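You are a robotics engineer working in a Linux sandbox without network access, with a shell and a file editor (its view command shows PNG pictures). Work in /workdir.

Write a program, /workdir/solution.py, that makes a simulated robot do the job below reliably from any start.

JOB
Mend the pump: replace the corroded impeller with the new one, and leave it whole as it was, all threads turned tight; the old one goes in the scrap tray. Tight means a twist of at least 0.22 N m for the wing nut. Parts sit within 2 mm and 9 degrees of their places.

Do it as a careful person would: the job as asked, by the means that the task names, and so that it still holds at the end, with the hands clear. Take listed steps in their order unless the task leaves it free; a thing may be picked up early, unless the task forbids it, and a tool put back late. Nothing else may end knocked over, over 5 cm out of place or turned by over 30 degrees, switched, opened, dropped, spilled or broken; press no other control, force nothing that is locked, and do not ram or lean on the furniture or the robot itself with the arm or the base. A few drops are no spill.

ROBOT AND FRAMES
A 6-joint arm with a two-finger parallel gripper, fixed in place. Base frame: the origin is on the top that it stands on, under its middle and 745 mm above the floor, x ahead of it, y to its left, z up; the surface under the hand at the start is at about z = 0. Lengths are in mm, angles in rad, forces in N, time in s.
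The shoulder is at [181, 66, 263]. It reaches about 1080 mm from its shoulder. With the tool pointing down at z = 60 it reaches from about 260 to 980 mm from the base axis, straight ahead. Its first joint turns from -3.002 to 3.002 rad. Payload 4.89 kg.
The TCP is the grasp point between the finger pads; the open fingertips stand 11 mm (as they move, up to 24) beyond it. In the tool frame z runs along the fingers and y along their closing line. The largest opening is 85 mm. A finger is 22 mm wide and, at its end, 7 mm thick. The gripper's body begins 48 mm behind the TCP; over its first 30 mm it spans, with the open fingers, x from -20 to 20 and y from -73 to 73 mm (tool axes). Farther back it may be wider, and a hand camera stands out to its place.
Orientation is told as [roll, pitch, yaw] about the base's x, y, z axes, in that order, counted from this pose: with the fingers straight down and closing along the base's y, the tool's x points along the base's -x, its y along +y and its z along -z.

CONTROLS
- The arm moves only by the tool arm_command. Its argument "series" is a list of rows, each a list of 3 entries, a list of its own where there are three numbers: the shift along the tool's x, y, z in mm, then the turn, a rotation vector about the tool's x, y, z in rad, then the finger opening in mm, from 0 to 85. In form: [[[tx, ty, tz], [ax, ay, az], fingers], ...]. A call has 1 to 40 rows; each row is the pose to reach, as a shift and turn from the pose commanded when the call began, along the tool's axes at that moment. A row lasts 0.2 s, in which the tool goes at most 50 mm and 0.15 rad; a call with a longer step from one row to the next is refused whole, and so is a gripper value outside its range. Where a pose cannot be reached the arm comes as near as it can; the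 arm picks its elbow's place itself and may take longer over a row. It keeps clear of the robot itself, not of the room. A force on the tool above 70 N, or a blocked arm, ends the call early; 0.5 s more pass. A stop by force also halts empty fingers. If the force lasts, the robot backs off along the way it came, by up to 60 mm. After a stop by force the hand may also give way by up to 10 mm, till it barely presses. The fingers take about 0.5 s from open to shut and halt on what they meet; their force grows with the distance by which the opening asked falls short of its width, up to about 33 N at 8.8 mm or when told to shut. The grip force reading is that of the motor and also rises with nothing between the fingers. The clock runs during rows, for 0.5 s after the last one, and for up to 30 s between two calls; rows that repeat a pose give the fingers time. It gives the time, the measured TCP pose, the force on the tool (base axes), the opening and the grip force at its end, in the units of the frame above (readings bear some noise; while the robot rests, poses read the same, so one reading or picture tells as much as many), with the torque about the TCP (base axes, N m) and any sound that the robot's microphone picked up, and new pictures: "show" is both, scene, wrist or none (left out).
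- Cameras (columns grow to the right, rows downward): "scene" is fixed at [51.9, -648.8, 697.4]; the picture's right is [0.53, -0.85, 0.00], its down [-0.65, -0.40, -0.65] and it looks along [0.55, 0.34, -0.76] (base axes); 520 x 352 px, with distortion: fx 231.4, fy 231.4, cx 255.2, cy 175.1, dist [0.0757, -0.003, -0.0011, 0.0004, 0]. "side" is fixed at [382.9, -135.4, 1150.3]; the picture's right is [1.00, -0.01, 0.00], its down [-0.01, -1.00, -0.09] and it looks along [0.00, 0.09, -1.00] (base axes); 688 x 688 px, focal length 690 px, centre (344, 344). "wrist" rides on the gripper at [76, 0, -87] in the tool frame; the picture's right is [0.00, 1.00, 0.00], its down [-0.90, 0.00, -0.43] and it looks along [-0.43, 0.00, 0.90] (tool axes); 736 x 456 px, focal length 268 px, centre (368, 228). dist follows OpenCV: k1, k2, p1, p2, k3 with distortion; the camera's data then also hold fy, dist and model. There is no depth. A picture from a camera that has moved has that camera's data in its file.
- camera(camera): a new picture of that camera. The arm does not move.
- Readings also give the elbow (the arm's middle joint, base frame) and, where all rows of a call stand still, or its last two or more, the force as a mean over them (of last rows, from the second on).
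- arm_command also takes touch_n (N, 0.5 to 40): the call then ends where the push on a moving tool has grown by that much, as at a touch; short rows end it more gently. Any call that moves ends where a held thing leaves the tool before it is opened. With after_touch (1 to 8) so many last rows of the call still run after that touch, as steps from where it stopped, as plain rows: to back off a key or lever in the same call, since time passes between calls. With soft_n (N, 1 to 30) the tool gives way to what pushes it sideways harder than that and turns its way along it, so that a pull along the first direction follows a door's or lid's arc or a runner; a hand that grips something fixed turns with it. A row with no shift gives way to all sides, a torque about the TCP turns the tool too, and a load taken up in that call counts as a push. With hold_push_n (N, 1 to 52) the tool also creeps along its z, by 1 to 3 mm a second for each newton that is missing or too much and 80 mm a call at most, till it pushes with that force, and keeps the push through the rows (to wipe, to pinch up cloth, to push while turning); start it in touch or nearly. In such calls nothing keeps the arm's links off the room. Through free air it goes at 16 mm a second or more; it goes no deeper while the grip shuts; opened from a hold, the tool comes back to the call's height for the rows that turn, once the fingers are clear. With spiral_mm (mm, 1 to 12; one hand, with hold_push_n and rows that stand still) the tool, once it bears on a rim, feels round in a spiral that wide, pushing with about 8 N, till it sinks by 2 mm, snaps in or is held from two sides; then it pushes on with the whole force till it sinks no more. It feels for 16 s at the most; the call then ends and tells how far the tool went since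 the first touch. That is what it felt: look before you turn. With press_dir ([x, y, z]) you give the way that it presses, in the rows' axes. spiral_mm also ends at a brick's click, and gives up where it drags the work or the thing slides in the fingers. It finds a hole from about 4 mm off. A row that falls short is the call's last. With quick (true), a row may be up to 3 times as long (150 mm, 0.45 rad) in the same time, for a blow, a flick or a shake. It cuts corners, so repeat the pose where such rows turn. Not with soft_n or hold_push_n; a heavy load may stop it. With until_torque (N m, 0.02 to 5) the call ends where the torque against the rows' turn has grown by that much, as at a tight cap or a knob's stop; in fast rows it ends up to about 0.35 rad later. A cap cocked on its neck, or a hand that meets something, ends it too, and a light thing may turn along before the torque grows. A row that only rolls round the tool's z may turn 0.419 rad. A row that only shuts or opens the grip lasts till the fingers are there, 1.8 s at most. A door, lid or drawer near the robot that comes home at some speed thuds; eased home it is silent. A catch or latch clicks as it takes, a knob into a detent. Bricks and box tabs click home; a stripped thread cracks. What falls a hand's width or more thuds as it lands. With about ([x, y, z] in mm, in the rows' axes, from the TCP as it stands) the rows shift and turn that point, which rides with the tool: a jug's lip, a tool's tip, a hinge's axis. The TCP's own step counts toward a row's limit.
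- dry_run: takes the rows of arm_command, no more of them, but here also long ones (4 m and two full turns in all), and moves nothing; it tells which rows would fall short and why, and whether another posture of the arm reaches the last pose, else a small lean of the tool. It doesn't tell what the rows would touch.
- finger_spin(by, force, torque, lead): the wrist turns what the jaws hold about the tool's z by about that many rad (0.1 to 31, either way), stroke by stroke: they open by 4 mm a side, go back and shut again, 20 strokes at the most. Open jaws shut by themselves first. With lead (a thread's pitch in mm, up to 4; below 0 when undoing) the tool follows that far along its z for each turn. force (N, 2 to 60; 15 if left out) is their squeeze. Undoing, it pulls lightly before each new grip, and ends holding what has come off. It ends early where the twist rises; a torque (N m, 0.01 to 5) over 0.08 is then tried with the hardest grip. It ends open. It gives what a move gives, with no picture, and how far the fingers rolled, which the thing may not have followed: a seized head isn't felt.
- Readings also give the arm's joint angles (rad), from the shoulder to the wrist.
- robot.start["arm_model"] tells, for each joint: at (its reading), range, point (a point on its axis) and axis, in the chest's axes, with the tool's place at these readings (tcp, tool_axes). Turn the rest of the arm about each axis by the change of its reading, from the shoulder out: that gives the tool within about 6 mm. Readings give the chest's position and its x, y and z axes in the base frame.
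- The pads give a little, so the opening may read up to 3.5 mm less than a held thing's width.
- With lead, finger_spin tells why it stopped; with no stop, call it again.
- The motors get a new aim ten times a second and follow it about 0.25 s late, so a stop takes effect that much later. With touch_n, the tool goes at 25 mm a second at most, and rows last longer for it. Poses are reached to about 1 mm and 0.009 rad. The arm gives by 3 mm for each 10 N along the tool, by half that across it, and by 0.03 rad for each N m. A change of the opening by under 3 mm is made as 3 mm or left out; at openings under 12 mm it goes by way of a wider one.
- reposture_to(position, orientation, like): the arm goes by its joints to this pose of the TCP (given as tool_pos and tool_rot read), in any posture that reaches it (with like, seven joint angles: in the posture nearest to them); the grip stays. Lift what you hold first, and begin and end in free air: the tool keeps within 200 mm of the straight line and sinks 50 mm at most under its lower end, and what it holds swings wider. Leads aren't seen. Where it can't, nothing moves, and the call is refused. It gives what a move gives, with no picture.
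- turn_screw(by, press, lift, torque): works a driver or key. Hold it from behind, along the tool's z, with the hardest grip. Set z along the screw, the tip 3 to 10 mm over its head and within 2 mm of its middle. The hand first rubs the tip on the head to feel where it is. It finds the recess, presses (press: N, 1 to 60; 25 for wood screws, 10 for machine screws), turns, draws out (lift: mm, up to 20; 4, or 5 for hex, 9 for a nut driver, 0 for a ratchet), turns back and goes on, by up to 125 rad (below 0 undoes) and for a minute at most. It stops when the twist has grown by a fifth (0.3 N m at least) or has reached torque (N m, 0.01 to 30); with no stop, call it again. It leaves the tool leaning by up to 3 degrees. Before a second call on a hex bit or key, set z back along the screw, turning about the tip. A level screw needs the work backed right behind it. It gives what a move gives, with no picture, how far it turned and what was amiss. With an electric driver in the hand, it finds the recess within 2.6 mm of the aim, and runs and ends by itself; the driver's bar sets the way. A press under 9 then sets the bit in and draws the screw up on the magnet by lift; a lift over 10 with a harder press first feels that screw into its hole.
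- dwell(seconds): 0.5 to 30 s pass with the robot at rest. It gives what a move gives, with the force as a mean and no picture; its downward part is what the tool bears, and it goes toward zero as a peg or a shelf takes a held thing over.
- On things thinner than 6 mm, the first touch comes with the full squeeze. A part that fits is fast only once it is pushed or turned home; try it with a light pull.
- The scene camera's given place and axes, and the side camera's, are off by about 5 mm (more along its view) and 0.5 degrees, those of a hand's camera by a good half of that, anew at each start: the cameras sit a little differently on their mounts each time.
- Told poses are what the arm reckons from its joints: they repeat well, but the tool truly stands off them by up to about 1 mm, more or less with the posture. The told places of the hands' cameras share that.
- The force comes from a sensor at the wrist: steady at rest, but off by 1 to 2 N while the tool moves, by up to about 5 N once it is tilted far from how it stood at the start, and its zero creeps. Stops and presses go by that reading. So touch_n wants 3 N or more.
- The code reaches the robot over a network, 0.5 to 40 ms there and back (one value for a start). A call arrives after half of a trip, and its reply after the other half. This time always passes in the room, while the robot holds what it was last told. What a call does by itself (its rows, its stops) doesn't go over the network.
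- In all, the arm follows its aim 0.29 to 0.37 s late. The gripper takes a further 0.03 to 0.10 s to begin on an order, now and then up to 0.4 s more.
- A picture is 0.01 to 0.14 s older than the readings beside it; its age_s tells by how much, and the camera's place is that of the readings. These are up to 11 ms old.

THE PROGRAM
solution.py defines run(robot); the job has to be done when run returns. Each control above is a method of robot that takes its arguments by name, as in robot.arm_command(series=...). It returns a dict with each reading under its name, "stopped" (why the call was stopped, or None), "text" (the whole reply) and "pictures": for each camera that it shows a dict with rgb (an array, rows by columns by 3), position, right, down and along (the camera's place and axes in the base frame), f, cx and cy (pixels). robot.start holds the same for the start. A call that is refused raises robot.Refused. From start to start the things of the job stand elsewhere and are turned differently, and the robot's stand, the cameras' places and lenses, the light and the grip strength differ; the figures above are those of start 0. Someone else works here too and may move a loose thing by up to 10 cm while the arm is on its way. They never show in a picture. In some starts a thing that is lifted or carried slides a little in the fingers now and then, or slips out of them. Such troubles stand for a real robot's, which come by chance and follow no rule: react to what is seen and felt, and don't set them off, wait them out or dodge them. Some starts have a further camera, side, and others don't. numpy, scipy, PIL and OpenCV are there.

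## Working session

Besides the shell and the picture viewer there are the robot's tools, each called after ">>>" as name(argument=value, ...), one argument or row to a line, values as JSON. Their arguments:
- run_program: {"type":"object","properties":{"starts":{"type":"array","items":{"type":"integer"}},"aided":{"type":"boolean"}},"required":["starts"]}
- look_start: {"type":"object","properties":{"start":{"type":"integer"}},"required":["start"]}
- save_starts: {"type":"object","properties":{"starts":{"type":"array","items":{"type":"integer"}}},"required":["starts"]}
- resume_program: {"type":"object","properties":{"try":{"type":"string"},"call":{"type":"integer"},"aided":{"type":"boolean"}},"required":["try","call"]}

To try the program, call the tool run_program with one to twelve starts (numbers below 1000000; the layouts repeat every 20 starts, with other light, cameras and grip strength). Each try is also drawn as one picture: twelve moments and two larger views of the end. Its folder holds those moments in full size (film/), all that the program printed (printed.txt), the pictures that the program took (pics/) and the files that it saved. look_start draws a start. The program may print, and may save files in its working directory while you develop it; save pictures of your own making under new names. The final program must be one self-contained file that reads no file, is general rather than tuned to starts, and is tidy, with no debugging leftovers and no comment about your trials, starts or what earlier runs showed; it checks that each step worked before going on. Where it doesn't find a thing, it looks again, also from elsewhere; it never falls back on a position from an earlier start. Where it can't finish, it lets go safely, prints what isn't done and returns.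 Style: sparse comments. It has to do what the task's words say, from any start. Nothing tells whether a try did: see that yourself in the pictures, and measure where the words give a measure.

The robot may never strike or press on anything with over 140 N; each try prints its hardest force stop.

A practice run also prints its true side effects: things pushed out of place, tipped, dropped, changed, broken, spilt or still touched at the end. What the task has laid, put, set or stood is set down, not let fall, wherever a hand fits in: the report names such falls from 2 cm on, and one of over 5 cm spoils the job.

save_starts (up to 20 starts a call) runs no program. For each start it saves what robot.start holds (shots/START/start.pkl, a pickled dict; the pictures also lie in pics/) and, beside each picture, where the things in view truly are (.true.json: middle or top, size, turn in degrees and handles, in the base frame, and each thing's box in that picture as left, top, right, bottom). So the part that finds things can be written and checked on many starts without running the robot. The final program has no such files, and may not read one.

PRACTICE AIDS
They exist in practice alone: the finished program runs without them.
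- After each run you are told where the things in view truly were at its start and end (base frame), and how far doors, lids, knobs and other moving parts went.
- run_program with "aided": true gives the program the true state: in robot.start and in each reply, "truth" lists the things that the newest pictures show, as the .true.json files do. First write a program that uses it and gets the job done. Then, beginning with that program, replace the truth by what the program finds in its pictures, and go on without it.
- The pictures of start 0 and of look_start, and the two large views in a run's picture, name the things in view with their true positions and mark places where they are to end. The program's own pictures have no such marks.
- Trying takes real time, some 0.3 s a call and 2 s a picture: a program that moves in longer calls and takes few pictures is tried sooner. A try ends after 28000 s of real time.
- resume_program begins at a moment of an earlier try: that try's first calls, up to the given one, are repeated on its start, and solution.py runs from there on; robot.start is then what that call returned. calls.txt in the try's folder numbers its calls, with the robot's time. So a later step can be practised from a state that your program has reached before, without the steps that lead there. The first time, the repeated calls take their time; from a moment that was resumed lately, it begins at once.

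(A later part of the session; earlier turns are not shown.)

```bash
cd /workdir; cat dev/job.py | head -420
```

```text
class Stud:
    """A stud, and the stroke of the wrist that the arm can make over it."""

    def __init__(self, foot, arm):
        self.foot, self.lean = foot, np.zeros(3)
        self.low, self.high = arm.neutral(foot) - PI / 2, arm.neutral(foot) + PI / 2
        self.least = self.low - 1.2

    @property
    def opening(self):
        """A stroke of under half a turn leaves the wings askew to the next grip, which then turns them on."""
        return 17 + 22 * math.sin(PI - self.high + self.low)

    def pose(self, yaw, z, grip):
        return Pose(at(self.foot, z - 20), yaw, grip, self.lean).backed(20)

    def give_way(self, force):
        """A side force after a stroke shows that the wrist turned beside the stud."""
        self.foot = self.foot + 0.06 * at(force, 0).clip(-8, 8)

    def bears(self, nut):
        return nut.place.tilt < 0.1 and apart(nut.place.pos, self.foot) < 4 and nut.place.pos[2] > NUT_SEAT - 4

    def regrip(self, pose, yaw, z):
        way = [pose.but(grip=17), self.pose(pose.yaw, z + 16, 17), self.pose(yaw, z + 16, 17),
               self.pose(yaw, z + 16, self.opening), self.pose(yaw, z, self.opening), self.pose(yaw, z, 0)]
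        return [p for p in way for _ in range(2)] + way[-1:]


class Job:
    TIGHT = 0.36

    def __init__(self, robot):
        self.robot, self.arm = robot, Arm(robot)
        self.tint, self.mount = wood_tint(robot.start["pictures"]["wrist"]), np.zeros(6)
        self.nuts = [Nut("first wing nut"), Nut("second wing nut")]
        self.cover, self.tray = Cover("cover"), Tray("scrap tray")
        self.old, self.new = Impeller("corroded impeller", "green"), Impeller("new impeller", "brass")
        self.things = self.nuts + [self.cover, self.tray, self.old, self.new]
        self.bench = Bench(Place([0, 0, -1000], np.eye(3)), self.things, self.arm)
        self.held, self.studs, self.idle = None, [], 0.0

    # Moving and looking

    def move(self, *poses, **options):
        done = self.arm.move(*poses, **options)
        thing = self.held
        if thing and (self.arm.width < 2 or "left the tool" in (self.arm.last["stopped"] or "")):
            self.held = None
            self.robot.dwell(seconds=2)
            thing.place = Place(thing.in_hand.carried(self.arm.now).pos, np.eye(3))
            raise Missed(f"the {thing.name} slipped out")
        return done

    def plan(self, goal, *then):
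        self.arm.trim()
        for line in self.arm.lines(goal):
            way = self.bench.lifted(line, self.held)
            if way and self.arm.reaches(*way, *then):
                return way
        return None

    def follow(self, way, show=None):
        """Where the end lies near clutter, the hand feels its way down."""
        over, end = [way[0], *way[:-1], way[-2]], way[-1:] * 2
        if self.bench.crowding(self.bench.shape(way[-1], self.held), 50):
            done = self.move(*over, step=35) and self.move(*end, step=5, touch_n=8, show=show)
        else:
            done = self.move(*over, *end, step=35, show=show)
        if not done:
            self.move(self.arm.cmd.raised(30))
            raise Missed("the way was blocked")

    def go(self, goal, show=None):
        way = self.plan(goal)
        if way is not None:
            self.follow(way, show)
        return way is not None

    def view(self):
        if "wrist" not in (self.arm.last.get("pictures") or {}):
            self.move(self.arm.cmd, show="wrist")
        return View(self.arm.last["pictures"]["wrist"], self.tint, self.mount, self.arm.now.but(grip=self.arm.width))

    def look(self, point, z, yaw, back=40):
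        pose = Pose(at(point, z) + back * heading(yaw), yaw, 0 if self.held else 85)
        return [self.view()] if self.go(pose, "wrist") else []

    def look_round(self, point, z):
        middle = self.arm.neutral(point)
        turns = sorted((-1.9, 0, 1.9), reverse=self.arm.cmd.yaw > middle)
        return [view for d in turns for view in self.look(point, z, middle + d)]

    def look_closely(self, point, thing, looks):
        """Views from sides that lie well apart; others for each look that has gone before."""
        views, eyes = [], []
        options = self.bench.viewpoints(point, thing)[:50]
        options = options[4 * looks:] + options[:4 * looks]
        for gap, wanted in ((95, 3), (50, 2)):
            for pose, eye in options:
                if len(views) < wanted and all(apart(eye, other) > gap for other in eyes) and self.go(pose, "wrist"):
                    views.append(self.view())
                    eyes.append(eye)
        return views

    # Finding things

    def pump_guesses(self):
        start = self.robot.start
        yield from find_pump([View(p, wood_tint(p), hand=self.arm.cmd if name == "wrist" else None)
                              for name, p in start["pictures"].items()])
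        for angle in (-1.2, -0.7, -0.2):
            point = 440 * heading(angle)
            yield from find_pump(self.look(point, 450, self.arm.neutral(point)))[:1]

    def survey(self):
        for guess in self.pump_guesses():
            views = self.look(guess, 400, self.arm.neutral(guess))
            if views:
                self.tint = wood_tint(views[0].picture, guess)
                score, top = find_ring([self.view()], at(guess, COVER_SEAT + 52), 90)
                if score > 0.2:
                    break
        else:
            raise Trouble("the pump wasn't found")
        wide, near = self.look_round(top, 400), []
        middle = self.arm.neutral(top)
        sign = 1 if self.arm.cmd.yaw > middle else -1
        for d, z, back in ((1.6, 260, 76), (0.8, 300, 6), (0, 240, 66), (-0.8, 300, 76), (-1.6, 260, 16)):
            near += self.look(top, z, middle + sign * d, back)
        if len(wide) < 2 or len(near) < 3:
            raise Missed("the pump can't be seen from enough sides")
        self.mount, top, share = calibrate(wide + near, top)
        for view in wide + near:
            view.mount = self.mount
        cover = self.cover.rough(near + wide, Place(at(top, COVER_SEAT), np.eye(3)))
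        if share < 0.5 or cover is None:
            raise Missed("the cover wasn't made out")
        nuts = [nut.refit(near, Place(cover([u, 0, NUT_SEAT - COVER_SEAT]), np.eye(3)))
                for nut, u in zip(self.nuts, (STUD, -STUD))]
        if None in nuts or abs(apart(nuts[0].pos, nuts[1].pos) - 2 * STUD) > 4:
            raise Missed("the wing nuts weren't made out")

        pump = Place(at(top, 0), rz(bearing(nuts[0].pos - nuts[1].pos)))
        self.bench = Bench(pump, self.things, self.arm)
        self.cover.seen(Place(pump([0, 0, COVER_SEAT]), pump.axes))
        self.old.seen(Place(pump([0, 0, IMPELLER_SEAT]), pump.axes))
        for nut, place in zip(self.nuts, nuts):
            nut.seen(place)
        self.studs = [Stud(place.pos, self.arm) for place in nuts]
        for thing in (self.tray, self.new):
            for point in self.bench.candidates(thing, wide):
                view = max(wide, key=lambda v: thing.signs(v, point[None])[0])
                place = thing.refit([view], Place(at(point, 0), np.eye(3))) if point[2] < 40 else None
                if place is not None:
                    thing.seen(place)
                    break
        self.bench.chart(wide)
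        for stud in self.studs:
            self.find_stroke(stud)

    def search(self, thing):
        """Looks where the thing was last, then all round the pump."""
        pump, tried, thing.lost = self.bench.pump.pos, [], True
        last = pump if thing.place is None else thing.place.pos
        for centre in [last, last, pump] + [pump + 240 * heading(a) for a in np.arange(6) * PI / 3]:
            views = self.look_round(centre, 330) if self.bench.lookup(self.bench.table, centre) else []
            if not views:
                continue
            self.bench.chart(views)
            for point in self.bench.candidates(thing, views):
                looks = sum(apart(point, other) < 15 for other in tried)
                if looks < 3:
                    tried.append(point)
                    close = self.look_closely(point, thing, looks + len(thing.failed))
                    place = thing.examine(close, point, self.bench, 0.04 * looks) if len(close) > 1 else None
                    if place is not None and self.bench.plausible(thing, place):
                        return thing.seen(place)
        raise Trouble(f"the {thing.name} wasn't found")

    def still_there(self, thing, slack, trusted=False):
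        """Takes the thing's place from the newest picture; False if it has moved by more than slack,
        or if it isn't made out and its place isn't trusted."""
        before, place = thing.place, thing.refit([self.view()], thing.place)
        if place is None:
            thing.lost = not trusted
            return trusted
        thing.seen(place)
        moved = apart(place([0, 0, thing.middle]), before([0, 0, thing.middle]))
        turned = 0 if isinstance(thing, Impeller) else abs(wrap(swing(before, place), PI))
        return moved < slack and turned < slack / 20

    # Taking and setting down

    def take(self, thing):
        """Grips the thing where it lies."""
        just_found = thing.lost
        if just_found:
            self.search(thing)
        for grasp in grasps(thing, self.bench)[:20]:
            way = self.plan(grasp.pose.backed(65), grasp.pose)
            if way is not None:
                break
        else:
            thing.lost = True
            raise Missed(f"the {thing.name} lies out of reach")
        self.follow(way, "wrist")
        there = self.still_there(thing, 12, just_found)
        for back, slack in ((25, 3), (0, 2)):
            if there:
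                pose = grasp.pose.backed(back).raised(4 * grasp.low)
                there = self.move(pose.backed(15), pose, pose, step=5, touch_n=5, show="wrist")
                there = (grasp.kind != "plain" or self.still_there(thing, slack, just_found)) and there
        if there:
            self.close_on(thing, grasp)
        if self.held is None:
            if there or self.arm.halted:
                thing.failed.append(grasp)
                thing.lost = thing.lost or just_found or len(thing.failed) > 1
            self.arm.grip(grasp.pose.grip)
            self.move(self.arm.cmd.backed(40))
            raise Missed(f"the {thing.name} wasn't where it had been seen")

    def close_on(self, thing, grasp):
        pose = grasp.pose
        if grasp.low:
            if not self.move(pose.raised(3), pose.raised(-6), step=1, touch_n=3):
                growth = (fingertip(grasp.width) - fingertip(pose.grip)) * -pose.axes[2, 2]
                pose = pose.but(pos=at(pose.pos, self.arm.now.pos[2] + growth + 0.7))
        self.arm.settle(pose)
        width = self.arm.grip(0)
        if abs(width - grasp.width) < {"plain": 2.5, "rough": 13}.get(grasp.kind, 5):
            self.hold(thing, grasp)

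    def hold(self, thing, grasp):
        """Notes how the thing sits in the hand: the pads centre it and set it square to their closing line."""
        place = thing.place.within(self.arm.now)
        if grasp.kind != "rough":
            axis = place.axes[:, 2]
            square_on = turn(np.cross(axis, axis * [1, 0, 1]) / np.linalg.norm(axis * [1, 0, 1]))
            centre = place([0, 0, thing.middle]) * [1, 0, 1]
            place = Place(centre - thing.middle * square_on @ axis, square_on @ place.axes)
        thing.in_hand, thing.grasp, thing.grip = place, grasp, self.arm.width
        thing.lost, thing.failed, self.held = True, [], thing

    def lift(self):
        thing, here = self.held, self.arm.cmd
        if thing.grasp.kind != "loose":
            self.move(here.raised(25 if here.pos[2] > 150 else 10), step=6)
            return
        # It swings down under the pads as they rise. Leaning away from its neck drags it nearer to the plumb.
        grasp, place = thing.grasp, thing.in_hand.carried(here)
        lever = place([0, 0, grasp.handle.pinch[2]]) - place(grasp.handle.pinch)
        hanging = Rotation.align_vectors([-UP, here.but(lean=(0, 0, 0)).axes[:, 1]], [lever, here.axes[:, 1]])[0]
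        axes = hanging.as_matrix() @ place.axes
        grasp.lean = math.copysign(0.33, axes[:, 2] @ heading(here.yaw))
        top = here.but(pos=here.pos + at(lever, 125), lean=(0, 0, 0))
        leant = top.but(lean=leaning(top.yaw, grasp.lean))
        self.move(here.but(pos=here.pos + at(0.15 * lever, 55)), top, top, leant, leant, step=5)
        pinch = thing.in_hand.carried(self.arm.cmd)(grasp.handle.pinch)
        thing.in_hand = Place(pinch - axes @ grasp.handle.pinch, axes).within(self.arm.cmd)

    def release(self):
        thing, self.held = self.held, None
        self.arm.grip(min(85, thing.grip + 18))

    def roll_down(self, pose, roll):
        """Swings the held thing down about its toe. While the hand passes over the toe, it has to press it hard."""
        thing = self.held
        if thing.grasp.kind == "loose":
            steep = [p for p in roll if p.pos[2] > 0.8 * pose.pos[2]]
            sunk = self.arm.now.pos[2] - pose.pos[2]
            self.move(*[p.raised(sunk) for p in steep], step=6, hold_push_n=12)
            pose, roll = steep[-1], roll[len(steep):]
        fading = np.linspace(self.arm.now.pos[2] - pose.pos[2], 0, len(roll))
        self.move(*[p.raised(dz) for p, dz in zip(roll, fading)], step=4, touch_n=20)
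        if self.arm.now.pos[2] > roll[-1].pos[2] + 25:
            self.move(self.arm.cmd.but(pos=at(self.arm.cmd.pos, pose.pos[2] + 50)), step=8)
            raise Missed(f"the {thing.name} wouldn't lie down")

    def set_down(self, foot, upright=True):
        """Sets the held thing down on foot; False if no pose there can be reached."""
        thing = self.held
        for pose, roll, end in setdowns(thing, foot, self.bench, upright)[:8]:
            way = self.plan(pose.raised(20), pose, *roll[-1:], [pose, *roll][-1].backed(35).raised(90))
            if way is not None:
                break
        else:
            return False
        self.follow(way)
        self.move(pose.raised(-16), step=2, touch_n=3)
        if self.arm.now.pos[2] > pose.pos[2] + (16 if roll else 10):
            self.move(pose.raised(45))
            self.bench.bar(foot)
            raise Missed(f"something is in the way of the {thing.name}")
        if roll:
            self.roll_down(pose, roll)
        self.release()
        thing.seen(Place(at(end([0, 0, thing.middle]), foot[2]), rz(end.yaw)) if end.tilt < 0.6 else end)
        self.move(self.arm.cmd.backed(35), self.arm.cmd.backed(35), step=8)
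        return True

    def park(self):
        thing = self.held
        if not any(self.set_down(spot) for spot in self.bench.spots(thing, self.arm.cmd.pos)):
            raise Trouble(f"there is no room for the {thing.name}")

    def fetch(self, thing):
        """Ends with the thing lifted in the plain grasp."""
        for _ in range(4):
            if self.held:
                self.park()
            self.take(thing)
            self.lift()
            if thing.grasp.kind == "plain":
                return
        raise Missed(f"the {thing.name} couldn't be stood up")

    # The threads

    def find_stroke(self, stud):
        """Close to its own shoulder the arm may have to lean a little and make do with shorter strokes."""
        z = stud.foot[2] + Nut.hold
        ends = [stud.pose(stud.low, z, 17), stud.pose(stud.high, z, 17), stud.pose(stud.high, z + 24, 17)]
        if self.plan(stud.pose(stud.low, z + 24, 17), *ends):
            if not self.plan(ends[0].raised(24), ends[0], stud.pose(stud.least, z, 0)):
                stud.least = stud.low
            return
        middle, pump = self.arm.neutral(stud.foot), self.bench.pump.pos
        self.go(Pose(at(2 * pump - stud.foot, 280), middle, 17))
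        yaws = middle + np.linspace(-self.arm.ROLL, self.arm.ROLL, 27)
        for lean in (0, 0.03, 0.06, 0.09):
            stud.lean = lean * heading(bearing(stud.foot - self.arm.pivot) + PI / 2)
            clear = [self.arm.reaches(self.arm.cmd.but(yaw=y), stud.pose(y, z + 30, 34), stud.pose(y, z, 34))
                     for y in yaws]
            runs, count = ndimage.label(clear)
            run = max((yaws[runs == i + 1] for i in range(count)), key=len, default=yaws[:1])
            if run[-1] - run[0] > 2.2:
                stud.low, stud.high = run[0], min(run[-1], run[0] + PI)
                stud.least = stud.low
                return
        raise Trouble("the arm can't turn a wing nut there")

    def over_nut(self, nut, stud):
        """Hovers over a nut on its stud and takes its place from there; gives the yaw for gripping it."""
        for _ in range(2):
            yaw = stud.low + (nut.place.yaw - stud.low) % PI
            yaw = yaw if yaw < stud.high else stud.low
            if not self.go(stud.pose(yaw, nut.place.pos[2] + 62, stud.opening), "wrist"):
                raise Trouble(f"the {nut.name} is out of reach")
            if self.still_there(nut, 1.5):
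                return yaw
        raise Missed(f"the {nut.name} isn't on its stud")

    def caught(self, pose):
        """A light pull from the pose tells whether the thread holds the nut."""
        self.move(*[pose.raised(4.5)] * 3)
        return self.arm.force[2] < self.idle - 5

    def unscrew(self, nut, stud):
        yaw = self.over_nut(nut, stud)
        stud.foot = at(nut.place.pos, NUT_SEAT)
        z, self.idle = nut.place.pos[2] + nut.hold, self.arm.force[2]
        self.arm.settle(stud.pose(yaw, z + 20, stud.opening))
        way = [stud.pose(yaw, z, 0)] * 3
        if self.move(stud.pose(yaw, z, stud.opening), step=5, touch_n=6):
            for _ in range(26):
                z += (stud.high - yaw) / (2 * PI)
                self.arm.move(*way, stud.pose(stud.high, z, 0), *[stud.pose(stud.high, z + 2.5, 0)] * 3)
                if not 2 < self.arm.width < 8:
                    break
                stud.give_way(self.arm.force)
                if self.arm.force[2] > self.idle - 2.5 and not self.caught(stud.pose(stud.high, z, 0)):
                    nut.place = Place(self.arm.now.backed(-nut.hold).pos, rz(self.arm.now.yaw))
                    return self.hold(nut, Grasp(nut, self.arm.cmd))
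                way, yaw = stud.regrip(self.arm.cmd, stud.low, z), stud.high - PI
        self.arm.grip(20)
        self.move(self.arm.cmd.raised(30))
        nut.lost = True
        raise Missed(f"the {nut.name} didn't come off")

    def take_off(self, nut, stud):
        if self.held is None:
            if nut.lost:
                self.search(nut)
            if stud.bears(nut):
                self.unscrew(nut, stud)
            else:
                self.take(nut)
            self.lift()
        self.park()

    def start_thread(self, nut, stud):
        self.fetch(nut)
        offset = nut.in_hand.pos * [1, 0, 0]

        def holding(yaw, z):
            pose = stud.pose(yaw, z, 0)
            return pose.but(pos=pose.pos - pose.axes @ offset)

        tip = stud.foot[2] + 11 + nut.hold
        if not self.go(holding(stud.high, tip + 12)):
            raise Trouble("the stud is out of reach")
        for spiral in (4, 6):
            self.arm.settle(holding(stud.high, tip + 7))
            self.idle = self.arm.force[2]
            self.move(self.arm.cmd, self.arm.cmd, hold_push_n=8, spiral_mm=spiral)
            now = self.arm.now
            if "two sides" in (self.arm.last["stopped"] or "") and tip - 8 < now.pos[2] < tip + 3:
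                offset = offset if apart(now.pos, holding(stud.high, tip).pos) < 1 else (
                    (stud.pose(stud.high, now.pos[2], 0).pos - now.pos) @ now.axes * [1, 1, 0])
                z = now.pos[2] - 0.7
                self.move(holding(stud.high, z), holding(stud.low, z - 0.5))
                if self.caught(holding(stud.low, z)):
                    self.held = None
                    nut.seen(Place(stud.foot + 5.2 * UP, rz(stud.low)))
                    return
            self.move(self.arm.cmd.but(pos=at(self.arm.cmd.pos, tip + 12)), step=6)
```

```bash
cd /workdir; cat dev/job.py | tail -n +421; cat dev/plan.py
```

```text
        raise Missed(f"the {nut.name} didn't catch its thread")

    def tighten(self, nut, stud):
        z, snug = nut.place.pos[2] + nut.hold, False
        seat = stud.foot[2] + nut.hold
        for _ in range(22):
            self.arm.move(*stud.regrip(self.arm.cmd, stud.high, z))
            if self.arm.width < 2:
                raise Trouble(f"the {nut.name} has left its stud")
            z = max(z - 0.5, seat)
            snug = snug or self.arm.last["torque"][2] > 0.15 or not self.arm.move(
                self.arm.cmd, stud.pose(stud.low, z, 0), until_torque=0.15)
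            while snug and self.arm.cmd.yaw > stud.least + 0.01:
                pose = stud.pose(max(stud.least, self.arm.cmd.yaw - 0.07), z, 0)
                self.arm.move(pose, pose)
                if self.arm.last["torque"][2] > self.TIGHT:
                    self.arm.grip(20)
                    self.move(*[stud.pose(self.arm.cmd.yaw, seat + 26, 20)] * 2, show="wrist")
                    nut.seen(Place(stud.foot, rz(self.arm.cmd.yaw)))
                    if not self.still_there(nut, 2.5):
                        raise Trouble(f"the {nut.name} is tight but not down on the cover")
                    return
        raise Trouble(f"the {nut.name} didn't get tight")

    # The parts

    def lift_cover(self):
        if self.held is None:
            on_pump = not self.cover.lost and self.cover.place.pos[2] > 100
            self.take(self.cover)
            if on_pump and self.cover.twist is None:
                self.cover.twist = PI * round(wrap(self.arm.cmd.yaw - self.cover.place.yaw) / PI)
            self.lift()
        self.park()

    def scrap(self):
        old, tray = self.old, self.tray
        if self.held is None:
            if tray.lost:
                self.search(tray)
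            self.take(old)
            self.lift()
        for _ in range(4):
            yaw = self.arm.neutral(tray.place.pos)
            if self.look(tray.place.pos, 130, yaw, 60) and self.still_there(tray, 6) or tray.lost:
                break
        if tray.lost:
            self.park()
            raise Missed("the scrap tray has gone")
        if not self.set_down(tray.place([0, 0, 4]), upright=False):
            raise Trouble("the scrap tray is out of reach")
        self.move(*[self.arm.cmd.raised(40)] * 2, show="wrist")
        if not (self.still_there(tray, 100) and self.still_there(old, 30) and self.scrapped()):
            raise Missed("the corroded impeller isn't in the tray")

    def scrapped(self):
        return bool((np.abs(self.tray.place.local(self.old.place.pos)[:2]) < [26, 36]).all())

    def gauge(self, thing):
        """Takes the held thing's place in the hand from the newest picture."""
        now = self.arm.now
        freedom = np.array(thing.play)
        guess = thing.in_hand

        def project(x, view, points):
            return view.project(guess.nudged(x).carried(now)(points))
        change, share = fit_outline([self.view()], thing.edges, project, freedom, (10, 5, 3, 2))
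        if share < thing.least:
            raise Missed(f"the {thing.name} has shifted in the fingers")
        thing.in_hand = guess.nudged(change)

    def fit(self, thing, z, symmetry, push):
        """Puts the thing on its seat at height z on the pump."""
        self.fetch(thing)
        seat = Place(self.bench.pump([0, 0, z]), self.bench.pump.axes)

        def seated(yaw):
            yaw += wrap(seat.yaw - thing.in_hand.carried(Pose(seat.pos, yaw, 0)).yaw, symmetry)
            return Pose(seat.pos - attitude(yaw, np.zeros(3)) @ thing.in_hand.pos, yaw, 0)

        middle = self.arm.neutral(seat.pos)
        for yaw in sorted(self.arm.yaws(seat.pos, seated(middle).yaw, symmetry), key=lambda y: abs(y - middle)):
            way = self.plan(seated(yaw).raised(32), seated(yaw))
            if way is not None:
                break
        else:
            raise Trouble(f"the {thing.name} can't be brought to its seat")
        self.follow(way, "wrist")
        for _ in range(3):
            self.gauge(thing)
            pose = seated(yaw)
            self.arm.settle(pose.raised(28))
            self.move(pose.raised(-6), step=2, touch_n=push)
            if 12 < self.arm.now.pos[2] - pose.pos[2] < 26:
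                self.move(self.arm.cmd, self.arm.cmd, hold_push_n=10, spiral_mm=3)
            if 1.5 < self.arm.now.pos[2] - pose.pos[2] < 12:
                self.move(self.arm.cmd.but(pos=at(self.arm.cmd.pos, pose.pos[2] - 6)), step=1, touch_n=15)
            if self.arm.now.pos[2] - pose.pos[2] < 4:
                break
            self.move(pose.but(pos=at(self.arm.now.pos, pose.pos[2] + 32)), *[pose.raised(32)] * 2, step=6,
                      show="wrist")
        else:
            raise Missed(f"the {thing.name} didn't go home")
        self.release()
        thing.seen(seat)
        self.move(*[self.arm.cmd.raised(36)] * 2, step=10, show="wrist")
        if not self.still_there(thing, 2):
            thing.lost = True
            raise Missed(f"the {thing.name} doesn't sit right")

    # The whole

    def persist(self, step, *args):
        for _ in range(8):
            try:
                return step(*args)
            except Missed as miss:
                print("Trying again:", miss)
                reason = miss
        raise Trouble(reason)

    def screw_on(self, nut, stud):
        self.persist(self.start_thread, nut, stud)
        self.tighten(nut, stud)

    def steps(self):
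        yield "finding the pump", lambda: self.persist(self.survey)
        for i, nut in enumerate(self.nuts):
            yield f"taking off the {nut.name}", lambda i=i: self.persist(self.take_off, self.nuts[i], self.studs[i])
        yield "lifting off the cover", lambda: self.persist(self.lift_cover)
        yield "scrapping the corroded impeller", lambda: self.persist(self.scrap)
        yield "fitting the new impeller", lambda: self.persist(self.fit, self.new, IMPELLER_SEAT, PI / 2, 4)
        yield "fitting the cover", lambda: self.persist(self.fit, self.cover, COVER_SEAT, 2 * PI, 6)
        for i, nut in list(enumerate(self.nuts))[::-1]:
            yield f"screwing on the {nut.name}", lambda i=i: self.screw_on(self.nuts[i], self.studs[i])

    def withdraw(self):
        try:
            if self.held:
                self.park()
        except (Missed, Trouble):
            if self.held:
                self.arm.move(self.arm.cmd.but(pos=at(self.arm.cmd.pos, 20)), step=3, touch_n=3)
        self.held = None
        self.arm.grip(min(85, self.arm.width + 18))
        self.arm.move(self.arm.cmd.backed(30), step=5, touch_n=10)
        here = self.arm.cmd
        self.arm.move(*self.plan(here.but(pos=at(here.pos, 330), lean=(0, 0, 0))) or [here.raised(60)], touch_n=15)


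def run(robot):
    job = Job(robot)
    steps = list(job.steps())
    for i, (_, step) in enumerate(steps):
        try:
            step()
        except (Trouble, Missed, robot.Refused) as trouble:
            print(f"Stopped: {trouble}. Not done: {', '.join(name for name, _ in steps[i:])}.")
            break
    else:
        print("The pump is mended.")
    job.withdraw()


PUMP = [(0, 0, 90, 75, 0, 16), (0, 0, 65, 32, 0, 46), (0, 0, 0, 0, 53, 152), (0, -48, 24, 12, 0, 130),
        (0, 0, 71, 0, 11, 150), (68, 0, 0, 0, 3, 171), (-68, 0, 0, 0, 3, 171), (0, 0, 0, 0, 6, 175)]
BOLTS = np.array([(u, v, 20) for u in (-76, 76) for v in (-61, 61)], float)
PUMP += [(u, v, 0, 0, 7, 23) for u, v, _ in BOLTS]
COVER_SEAT, IMPELLER_SEAT, NUT_SEAT, STUD = 150.0, 152.0, 160.0, 68.0


class Bench:
    """What stands on the table, and how high."""

    CELL, TALL = 4, 275
    LINK = np.vstack([circle(70, 0, 6), circle(64, -42, 12), circle(44, -68, 9), circle(20, -81, 5), -85 * UP])

    def __init__(self, pump, things, arm):
        self.pump, self.things, self.arm = pump, things, arm
        self.wall = math.inf
        self.points = lattice(pump.pos, 700, self.CELL)
        self.table = np.ones(self.points.shape[:2], bool)
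        self.bare = self.clutter = self.barred = ~self.table
        self.leeway = np.full(self.table.shape, math.inf)

    def chart(self, views):
        """Adds the bare table that the views show. What is neither that nor known counts as tall clutter."""
        wood = np.max([view.read(view.wood, self.points) for view in views], 0) > 0.4
        labels, _ = ndimage.label(ndimage.binary_opening(ndimage.binary_closing(wood, iterations=2), iterations=2))
        wood = labels == np.bincount(labels[labels > 0], minlength=2).argmax()
        if self.wall == math.inf:
            flat = self.pump.local(self.points)[..., :2]
            low, high = flat[wood].min(0), flat[wood].max(0)
            self.table, self.wall = ((flat >= low) & (flat <= high)).all(-1), high[1]
        self.bare = self.bare | self.table & (wood | (self.top(self.points, 22) > 0))
        off_base = np.linalg.norm(self.points, axis=-1) > 250
        unknown = ndimage.binary_closing(self.table & ~self.bare & off_base, iterations=8)
        self.clutter = ndimage.binary_opening(unknown, iterations=6)
        self.leeway = ndimage.distance_transform_edt(~self.clutter) * self.CELL

    def lookup(self, chart, points):
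        index = np.round((points[..., :2] - self.points[0, 0, :2]) / self.CELL).astype(int).clip(0, len(chart) - 1)
        return chart[index[..., 0], index[..., 1]]

    def top(self, points, margin=0.0, skip=None):
        """The height of whatever is known to stand within margin of each point."""
        top = np.zeros(points.shape[:-1])
        bodies = [(self.pump, PUMP)] + [t.body for t in self.things if t is not skip and not t.lost]
        for place, solids in bodies:
            flat = ((points - place.pos) @ rz(place.yaw))[..., :2]
            for x, y, half_x, half_y, radius, height in solids:
                out = np.abs(flat - [x, y]) - [half_x, half_y]
                beyond = np.linalg.norm(out.clip(0), axis=-1) + np.minimum(out.max(-1), 0)
                top = np.maximum(top, (beyond <= radius + margin) * (place.pos[2] + height))
        return top

    def shape(self, pose, load=None):
        points = hand_points(round(pose.grip if load is None else load.grip))
        if load is not None:
            points = np.vstack([points, load.in_hand(load.points)])
        links = self.arm.links(pose)[:, None] + self.LINK
        return np.vstack([pose.pos + points @ pose.axes.T, links.reshape(-1, 3)])

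    def walled(self, points):
        """How far the points get into the wall. It is taken to stand at the table's edge behind the pump."""
        return max(0.0, self.pump.local(points)[:, 1].max() - self.wall + 15)

    def rise(self, points, margin, skip=None):
        """How far the points would have to go up to be clear; below 0 if they are."""
        return float((self.top(points, margin, skip) - points[:, 2]).max())

    def crowding(self, points, margin=0.0):
        return float(((self.lookup(self.leeway, points) <= margin) & (points[:, 2] < self.TALL)).mean())

    def lifted(self, line, load):
        """The way along the line, raised over everything."""
        poses = line[:1]
        for a, b in zip(line, line[1:]):
            change = abs(b.yaw - a.yaw) + 2 * np.linalg.norm(b.lean - a.lean)
            n = math.ceil(max(np.linalg.norm(a.pos - b.pos) / 40, change / 0.45))
            poses += [a.toward(b, (i + 1) / n) for i in range(n)]
        floor = 55 if apart(line[0].pos, line[-1].pos) > 40 else 0
        heights, wall = [], self.walled(self.shape(line[0], load))
        for pose in poses:
            points = self.shape(pose, load)
            if self.walled(points) > wall:
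                return None
            rise = max(self.rise(points, 14, load), floor - points[:, 2].min())
            if floor and self.crowding(points):
                rise = max(rise, self.TALL - points[:, 2].min())
            heights.append(pose.pos[2] + max(0, rise + 8))
        heights = ndimage.maximum_filter1d(heights, 3, mode="nearest")
        heights = np.minimum(np.maximum.accumulate(heights), np.maximum.accumulate(heights[::-1])[::-1])
        way = [pose.but(pos=at(pose.pos, z), grip=line[-1].grip) for pose, z in zip(poses, heights)]
        way[0] = way[0].but(grip=line[0].grip)
        return way + line[-1:]

    def spots(self, thing, near):
        """Free places on the table, the best first: with room all round, and well away from edges and clutter."""
        free = self.bare & ~self.barred & (self.top(self.points, 0, thing) == 0)
        room, safety = (ndimage.distance_transform_edt(m) * self.CELL for m in (free, self.table & ~self.clutter))
        reach, from_pump, way = (np.linalg.norm((self.points - p)[..., :2], axis=-1) for p in (0, self.pump.pos, near))
        score = (200 + room.clip(0, 110 + 0.4 * thing.radius) + 0.8 * safety.clip(0, 220)
                 + 0.8 * from_pump.clip(0, 240) - 0.25 * way)
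        allowed = (room > thing.radius + 12) & (from_pump > 190) & (reach > 400) & (reach < 830)
        return [point for _, point in peaks(score * allowed, self.points, 0, 45, 12)]

    def bar(self, point):
        self.barred = self.barred | (np.linalg.norm((self.points - point)[..., :2], axis=-1) < 30)

    def plausible(self, thing, place):
        if isinstance(thing, Cover) and place.pos[2] > 100 and place.tilt > 1.2:
            return False
        alike = [t for t in self.things if type(t) is Nut is type(thing) and t is not thing and not t.lost]
        return -6 < place([0, 0, thing.middle])[2] < 240 and all(apart(t.centre, place.pos) > 12 for t in alike)

    def in_sight(self, eye, points, tops):
        """Whether the eye sees each point past all that stands in the chart of tops."""
        free = np.ones(points.shape[:-1], bool)
        for height in np.arange(points[..., 2].min(), min(eye[2], 210), 4):
            along = ((height - points[..., 2:]) / (eye[2] - points[..., 2:])).clip(0, 1)
            passing = points + along * (eye - points)
            free &= self.lookup(tops, passing) < passing[..., 2]
        return free

    def unhidden(self, view, z, skip):
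        """For each pixel, whether it sees down to the height z."""
        rows, columns = view.clear.shape
        rays = view.rays(np.stack(np.meshgrid(np.arange(1.5, columns, 4), np.arange(1.5, rows, 4)), -1))
        points = view.origin + rays / np.minimum(rays[..., 2:], -0.05) * (z - view.origin[2])
        free = self.in_sight(view.origin, points, self.top(self.points, 0, skip))
        return cv2.resize(free.astype(np.float32), (columns, rows))

    def viewpoints(self, point, thing):
        """Clear poses that show the point from close by, each with its camera's place; the best first."""
        poses = []
        for yaw in self.arm.yaws(point, 0, PI / 6):
            for offset in ((0, 0), (50, 70), (50, -70), (76, 0)):
                pose = Pose(point + rz(yaw) @ [*offset, 58 + thing.radius], yaw, 85)
                hand = self.shape(pose)
                pose = pose.raised(max(0, self.rise(hand, 14) + 12, self.TALL * bool(self.crowding(hand))))
                eye = pose.pos + pose.axes @ EYE
                sight = np.linspace(point, eye, 30)[3:]
                if self.rise(sight, 6, thing) < 4 and self.crowding(sight) < 0.3:
                    cost = np.linalg.norm(eye - point) + 70 * (apart(eye, point) < 30) + 300 * self.crowding(sight)
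                    poses.append((cost + 10 * abs(yaw - self.arm.neutral(point)), pose, eye))
        return [(pose, eye) for _, pose, eye in sorted(poses, key=lambda p: p[0])]

    def candidates(self, thing, views):
        """Points where the views may show the thing, the likeliest first."""
        tops = self.top(self.points, 0, thing)
        points = self.points + (tops + max(thing.middle, 6))[..., None] * UP
        shown = np.array([view.read(view.clear, points) * self.in_sight(view.origin, points, tops) for view in views])
        score = (shown * [thing.signs(view, points) for view in views]).sum(0) / np.maximum(shown.sum(0), 1.5)
        score = ndimage.gaussian_filter(score, 0.6)
        score *= self.table * np.where(ndimage.binary_erosion(self.bare, iterations=3), 1, 0.3)
        score *= np.linalg.norm(self.points, axis=-1) > 240
        if isinstance(thing, Cover) and max(find_ring(views, self.pump([0, 0, z]), 70)[0] for z in range(196, 240, 6)) < 0.1:
            score *= tops < 100
        if isinstance(thing, Nut):
            others = [t.place.pos for t in self.things if isinstance(t, Nut) and t is not thing and not t.lost]
            for point, radius in [(bolt, 11) for bolt in self.pump(BOLTS)] + [(p, 24) for p in others]:
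                score *= np.linalg.norm((points - point)[..., :2], axis=-1) > radius
        return [point for _, point in peaks(score, points, max(0.12, 0.6 * score.max()), 2 * thing.radius, 3)]


def leaning(yaw, angle):
    """The lean about the closing line that lowers the camera's side by angle."""
    return -angle * heading(yaw + PI / 2)


LEANS = (-1.22, 0.61)


def swing(before, after):
    """How far a thing has been turned about the vertical."""
    return Place(np.zeros(3), after.axes @ before.axes.T).yaw


class Grasp:
    """A pose that grips a thing; it is kept relative to the thing, so that it can follow it."""

    def __init__(self, thing, pose, handle=None, lean=0.0, low=False):
        self.thing, self.start, self.first = thing, thing.place, pose
        self.handle, self.lean, self.low = handle, lean, low
        self.width = handle.width if handle else thing.width
        self.kind = handle.kind if handle else "plain"

    @property
    def pose(self):
        thing, first = self.thing, self.first
        twist = 0.0 if isinstance(thing, Impeller) else swing(self.start, thing.place)
        twist = wrap(twist, PI) if self.start.tilt < 0.1 else twist
        shift = rz(twist) @ (first.pos - self.start([0, 0, thing.middle]))
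        return first.but(pos=thing.centre + shift, yaw=first.yaw + twist, lean=rz(twist) @ first.lean)


def grasps(thing, bench):
    """Clear grasps, the best first: plain ones, then those after which it has to be stood up anew."""
    place, arm, found = thing.place, bench.arm, []

    def offer(pose, cost, handle=None, lean=0.0):
        shut = bench.shape(pose.but(grip=handle.width if handle else thing.width))
        rise = max(bench.rise(bench.shape(pose), 3, thing), bench.rise(shut, 1, thing)) + 0.7
        if rise <= (handle.depth + 3 if handle else 0) and not bench.walled(shut):
            pose = pose.raised(max(rise, 0))
            cost += 0.15 * abs(pose.yaw - arm.neutral(pose.pos)) + 30 * bench.crowding(shut) + 0.3 * max(rise, 0)
            cost += sum(0.25 * (bench.rise(shut[shut[:, 2] > pose.pos[2]], m, thing) > 0) for m in (6, 10, 16, 25))
            cost += sum(2 for other in thing.failed if np.linalg.norm(other.first.axes - pose.axes) < 0.4)
            found.append((cost, Grasp(thing, pose, handle, lean, bool(handle) and rise > -1)))

    if place.tilt < 0.1:
        for yaw in arm.yaws(place.pos, *thing.plain_yaws(place)):
            odd = abs(wrap(yaw - place.yaw, PI / 2)) > 0.1
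            offer(Pose(place([0, 0, thing.hold]), yaw, thing.opening), 0.2 * odd)
    axis = place.axes[:, 2]
    for handle in thing.handles():
        pinch, opening = place(handle.pinch), handle.width + (20 if handle.width > 20 else 14)
        for yaw in [y for first in handle.yaws for y in arm.yaws(pinch, first, PI)]:
            tilt = math.atan2(-axis @ heading(yaw), axis[2])
            for lean in np.arange(-12, 10) * 0.087 if place.tilt > 0.1 else (0, -0.3, 0.3, -0.58, 0.58):
                askew = wrap(tilt - lean)
                left = abs(askew + np.clip(-askew, *LEANS))
                if not handle.askew[0] <= abs(askew) <= handle.askew[1]:
                    continue
                if handle.kind == "firm":
                    cost = 0.6 * abs(askew) + abs(lean) + 1.5 * left + 3 * (left > thing.righting)
                else:
                    cost = 3 * abs(lean) + 4
                pose = Pose(pinch, yaw, opening, leaning(yaw, lean) + handle.cant)
                offer(pose.backed(fingertip(handle.width) - handle.depth),
                      3 + cost + handle.cost + abs(axis @ pose.axes[:, 1]), handle, lean)
    return [grasp for _, grasp in sorted(found, key=lambda f: f[0])]


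def rolling(thing, pose):
    """From a pose with the held thing at a tilt: the poses that swing it upright about its lowest point
    while it pivots between the pads, and the place in which it ends."""
    place = thing.in_hand.carried(pose)
    body = place(thing.points)
    toe, hinge = body[body[:, 2].argmin()], pose.axes[:, 1]
    angle = math.atan2(np.cross(place.axes[:, 2], UP) @ hinge, place.axes[2, 2])
    end = Place(toe + turn(angle * hinge) @ (place.pos - toe), turn(angle * hinge) @ place.axes)
    if abs(angle) < 0.6 or abs(angle) > thing.righting and thing.grasp.kind != "loose":
        return [], place
    lever = place(thing.grasp.handle.pinch) - toe
    return [pose.but(pos=pose.pos + turn(a * hinge) @ lever - lever) for a in np.linspace(0, angle, 25)[1:]], end


def setdowns(thing, foot, bench, upright):
    """Clear ways to set the held thing down on foot, the best first, as (pose of the touch, poses that roll it
    on from there, its place at the end). It is stood upright if asked and possible, else laid as it was."""
    held, grasp, arm, found = thing.in_hand, thing.grasp, bench.arm, []
    askew = math.atan2(held.axes[0, 2], -held.axes[2, 2])
    loose = grasp.kind == "loose"
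    leans = [(grasp.lean, 9.0, loose)]
    if upright and grasp.kind == "firm":
        for lean in np.arange(-15, 10) * 0.087:
            left = abs(askew + lean)
            if (left < thing.righting or left < abs(askew + grasp.lean) - 0.6) and abs(lean) < abs(askew) + 0.05:
                leans.append((lean, abs(lean) + 2 * left + 2 * (left > thing.righting), True))
    for (lean, cost, righted), yaw in itertools.product(leans, arm.yaws(foot, arm.neutral(foot), PI / 8)):
        pose = Pose(foot, yaw, 0, leaning(yaw, lean))
        end = rolling(thing, pose)[1] if righted else held.carried(pose)
        low = held.carried(pose)(thing.points)[:, 2].min()
        pose = pose.but(pos=2 * foot - at(end([0, 0, thing.middle]), low))
        roll, end = rolling(thing, pose) if righted else ([], held.carried(pose))

        def rise(p):
            return bench.rise(bench.shape(p.but(grip=thing.grip + 14)), 5, thing)
        hand, short = bench.shape(pose, thing), max(rise(pose), 0)
        if short > 5 or bench.walled(hand):
            continue
        roll = list(itertools.takewhile(lambda p: rise(p) < -1, roll))
        cost += 0.3 * abs(wrap(yaw - arm.neutral(foot))) + 30 * bench.crowding(hand) + 0.3 * short
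        plain, period = thing.plain_yaws(end)
        cost += 1.5 * max(0, abs(wrap(plain - arm.neutral(foot), period)) - 2)
        cost += sum(0.4 * (bench.rise(hand[hand[:, 2] > pose.pos[2]], m, thing) > 0) for m in (10, 20, 35))
        if roll:
            last = bench.shape(roll[-1], None)
            cost += 0.05 * roll[-1].pos[2] + 30 * bench.crowding(last) + 100 * bool(bench.walled(last))
        found.append((cost, pose, roll, end))
    return [way[1:] for way in sorted(found, key=lambda f: f[0])]
```

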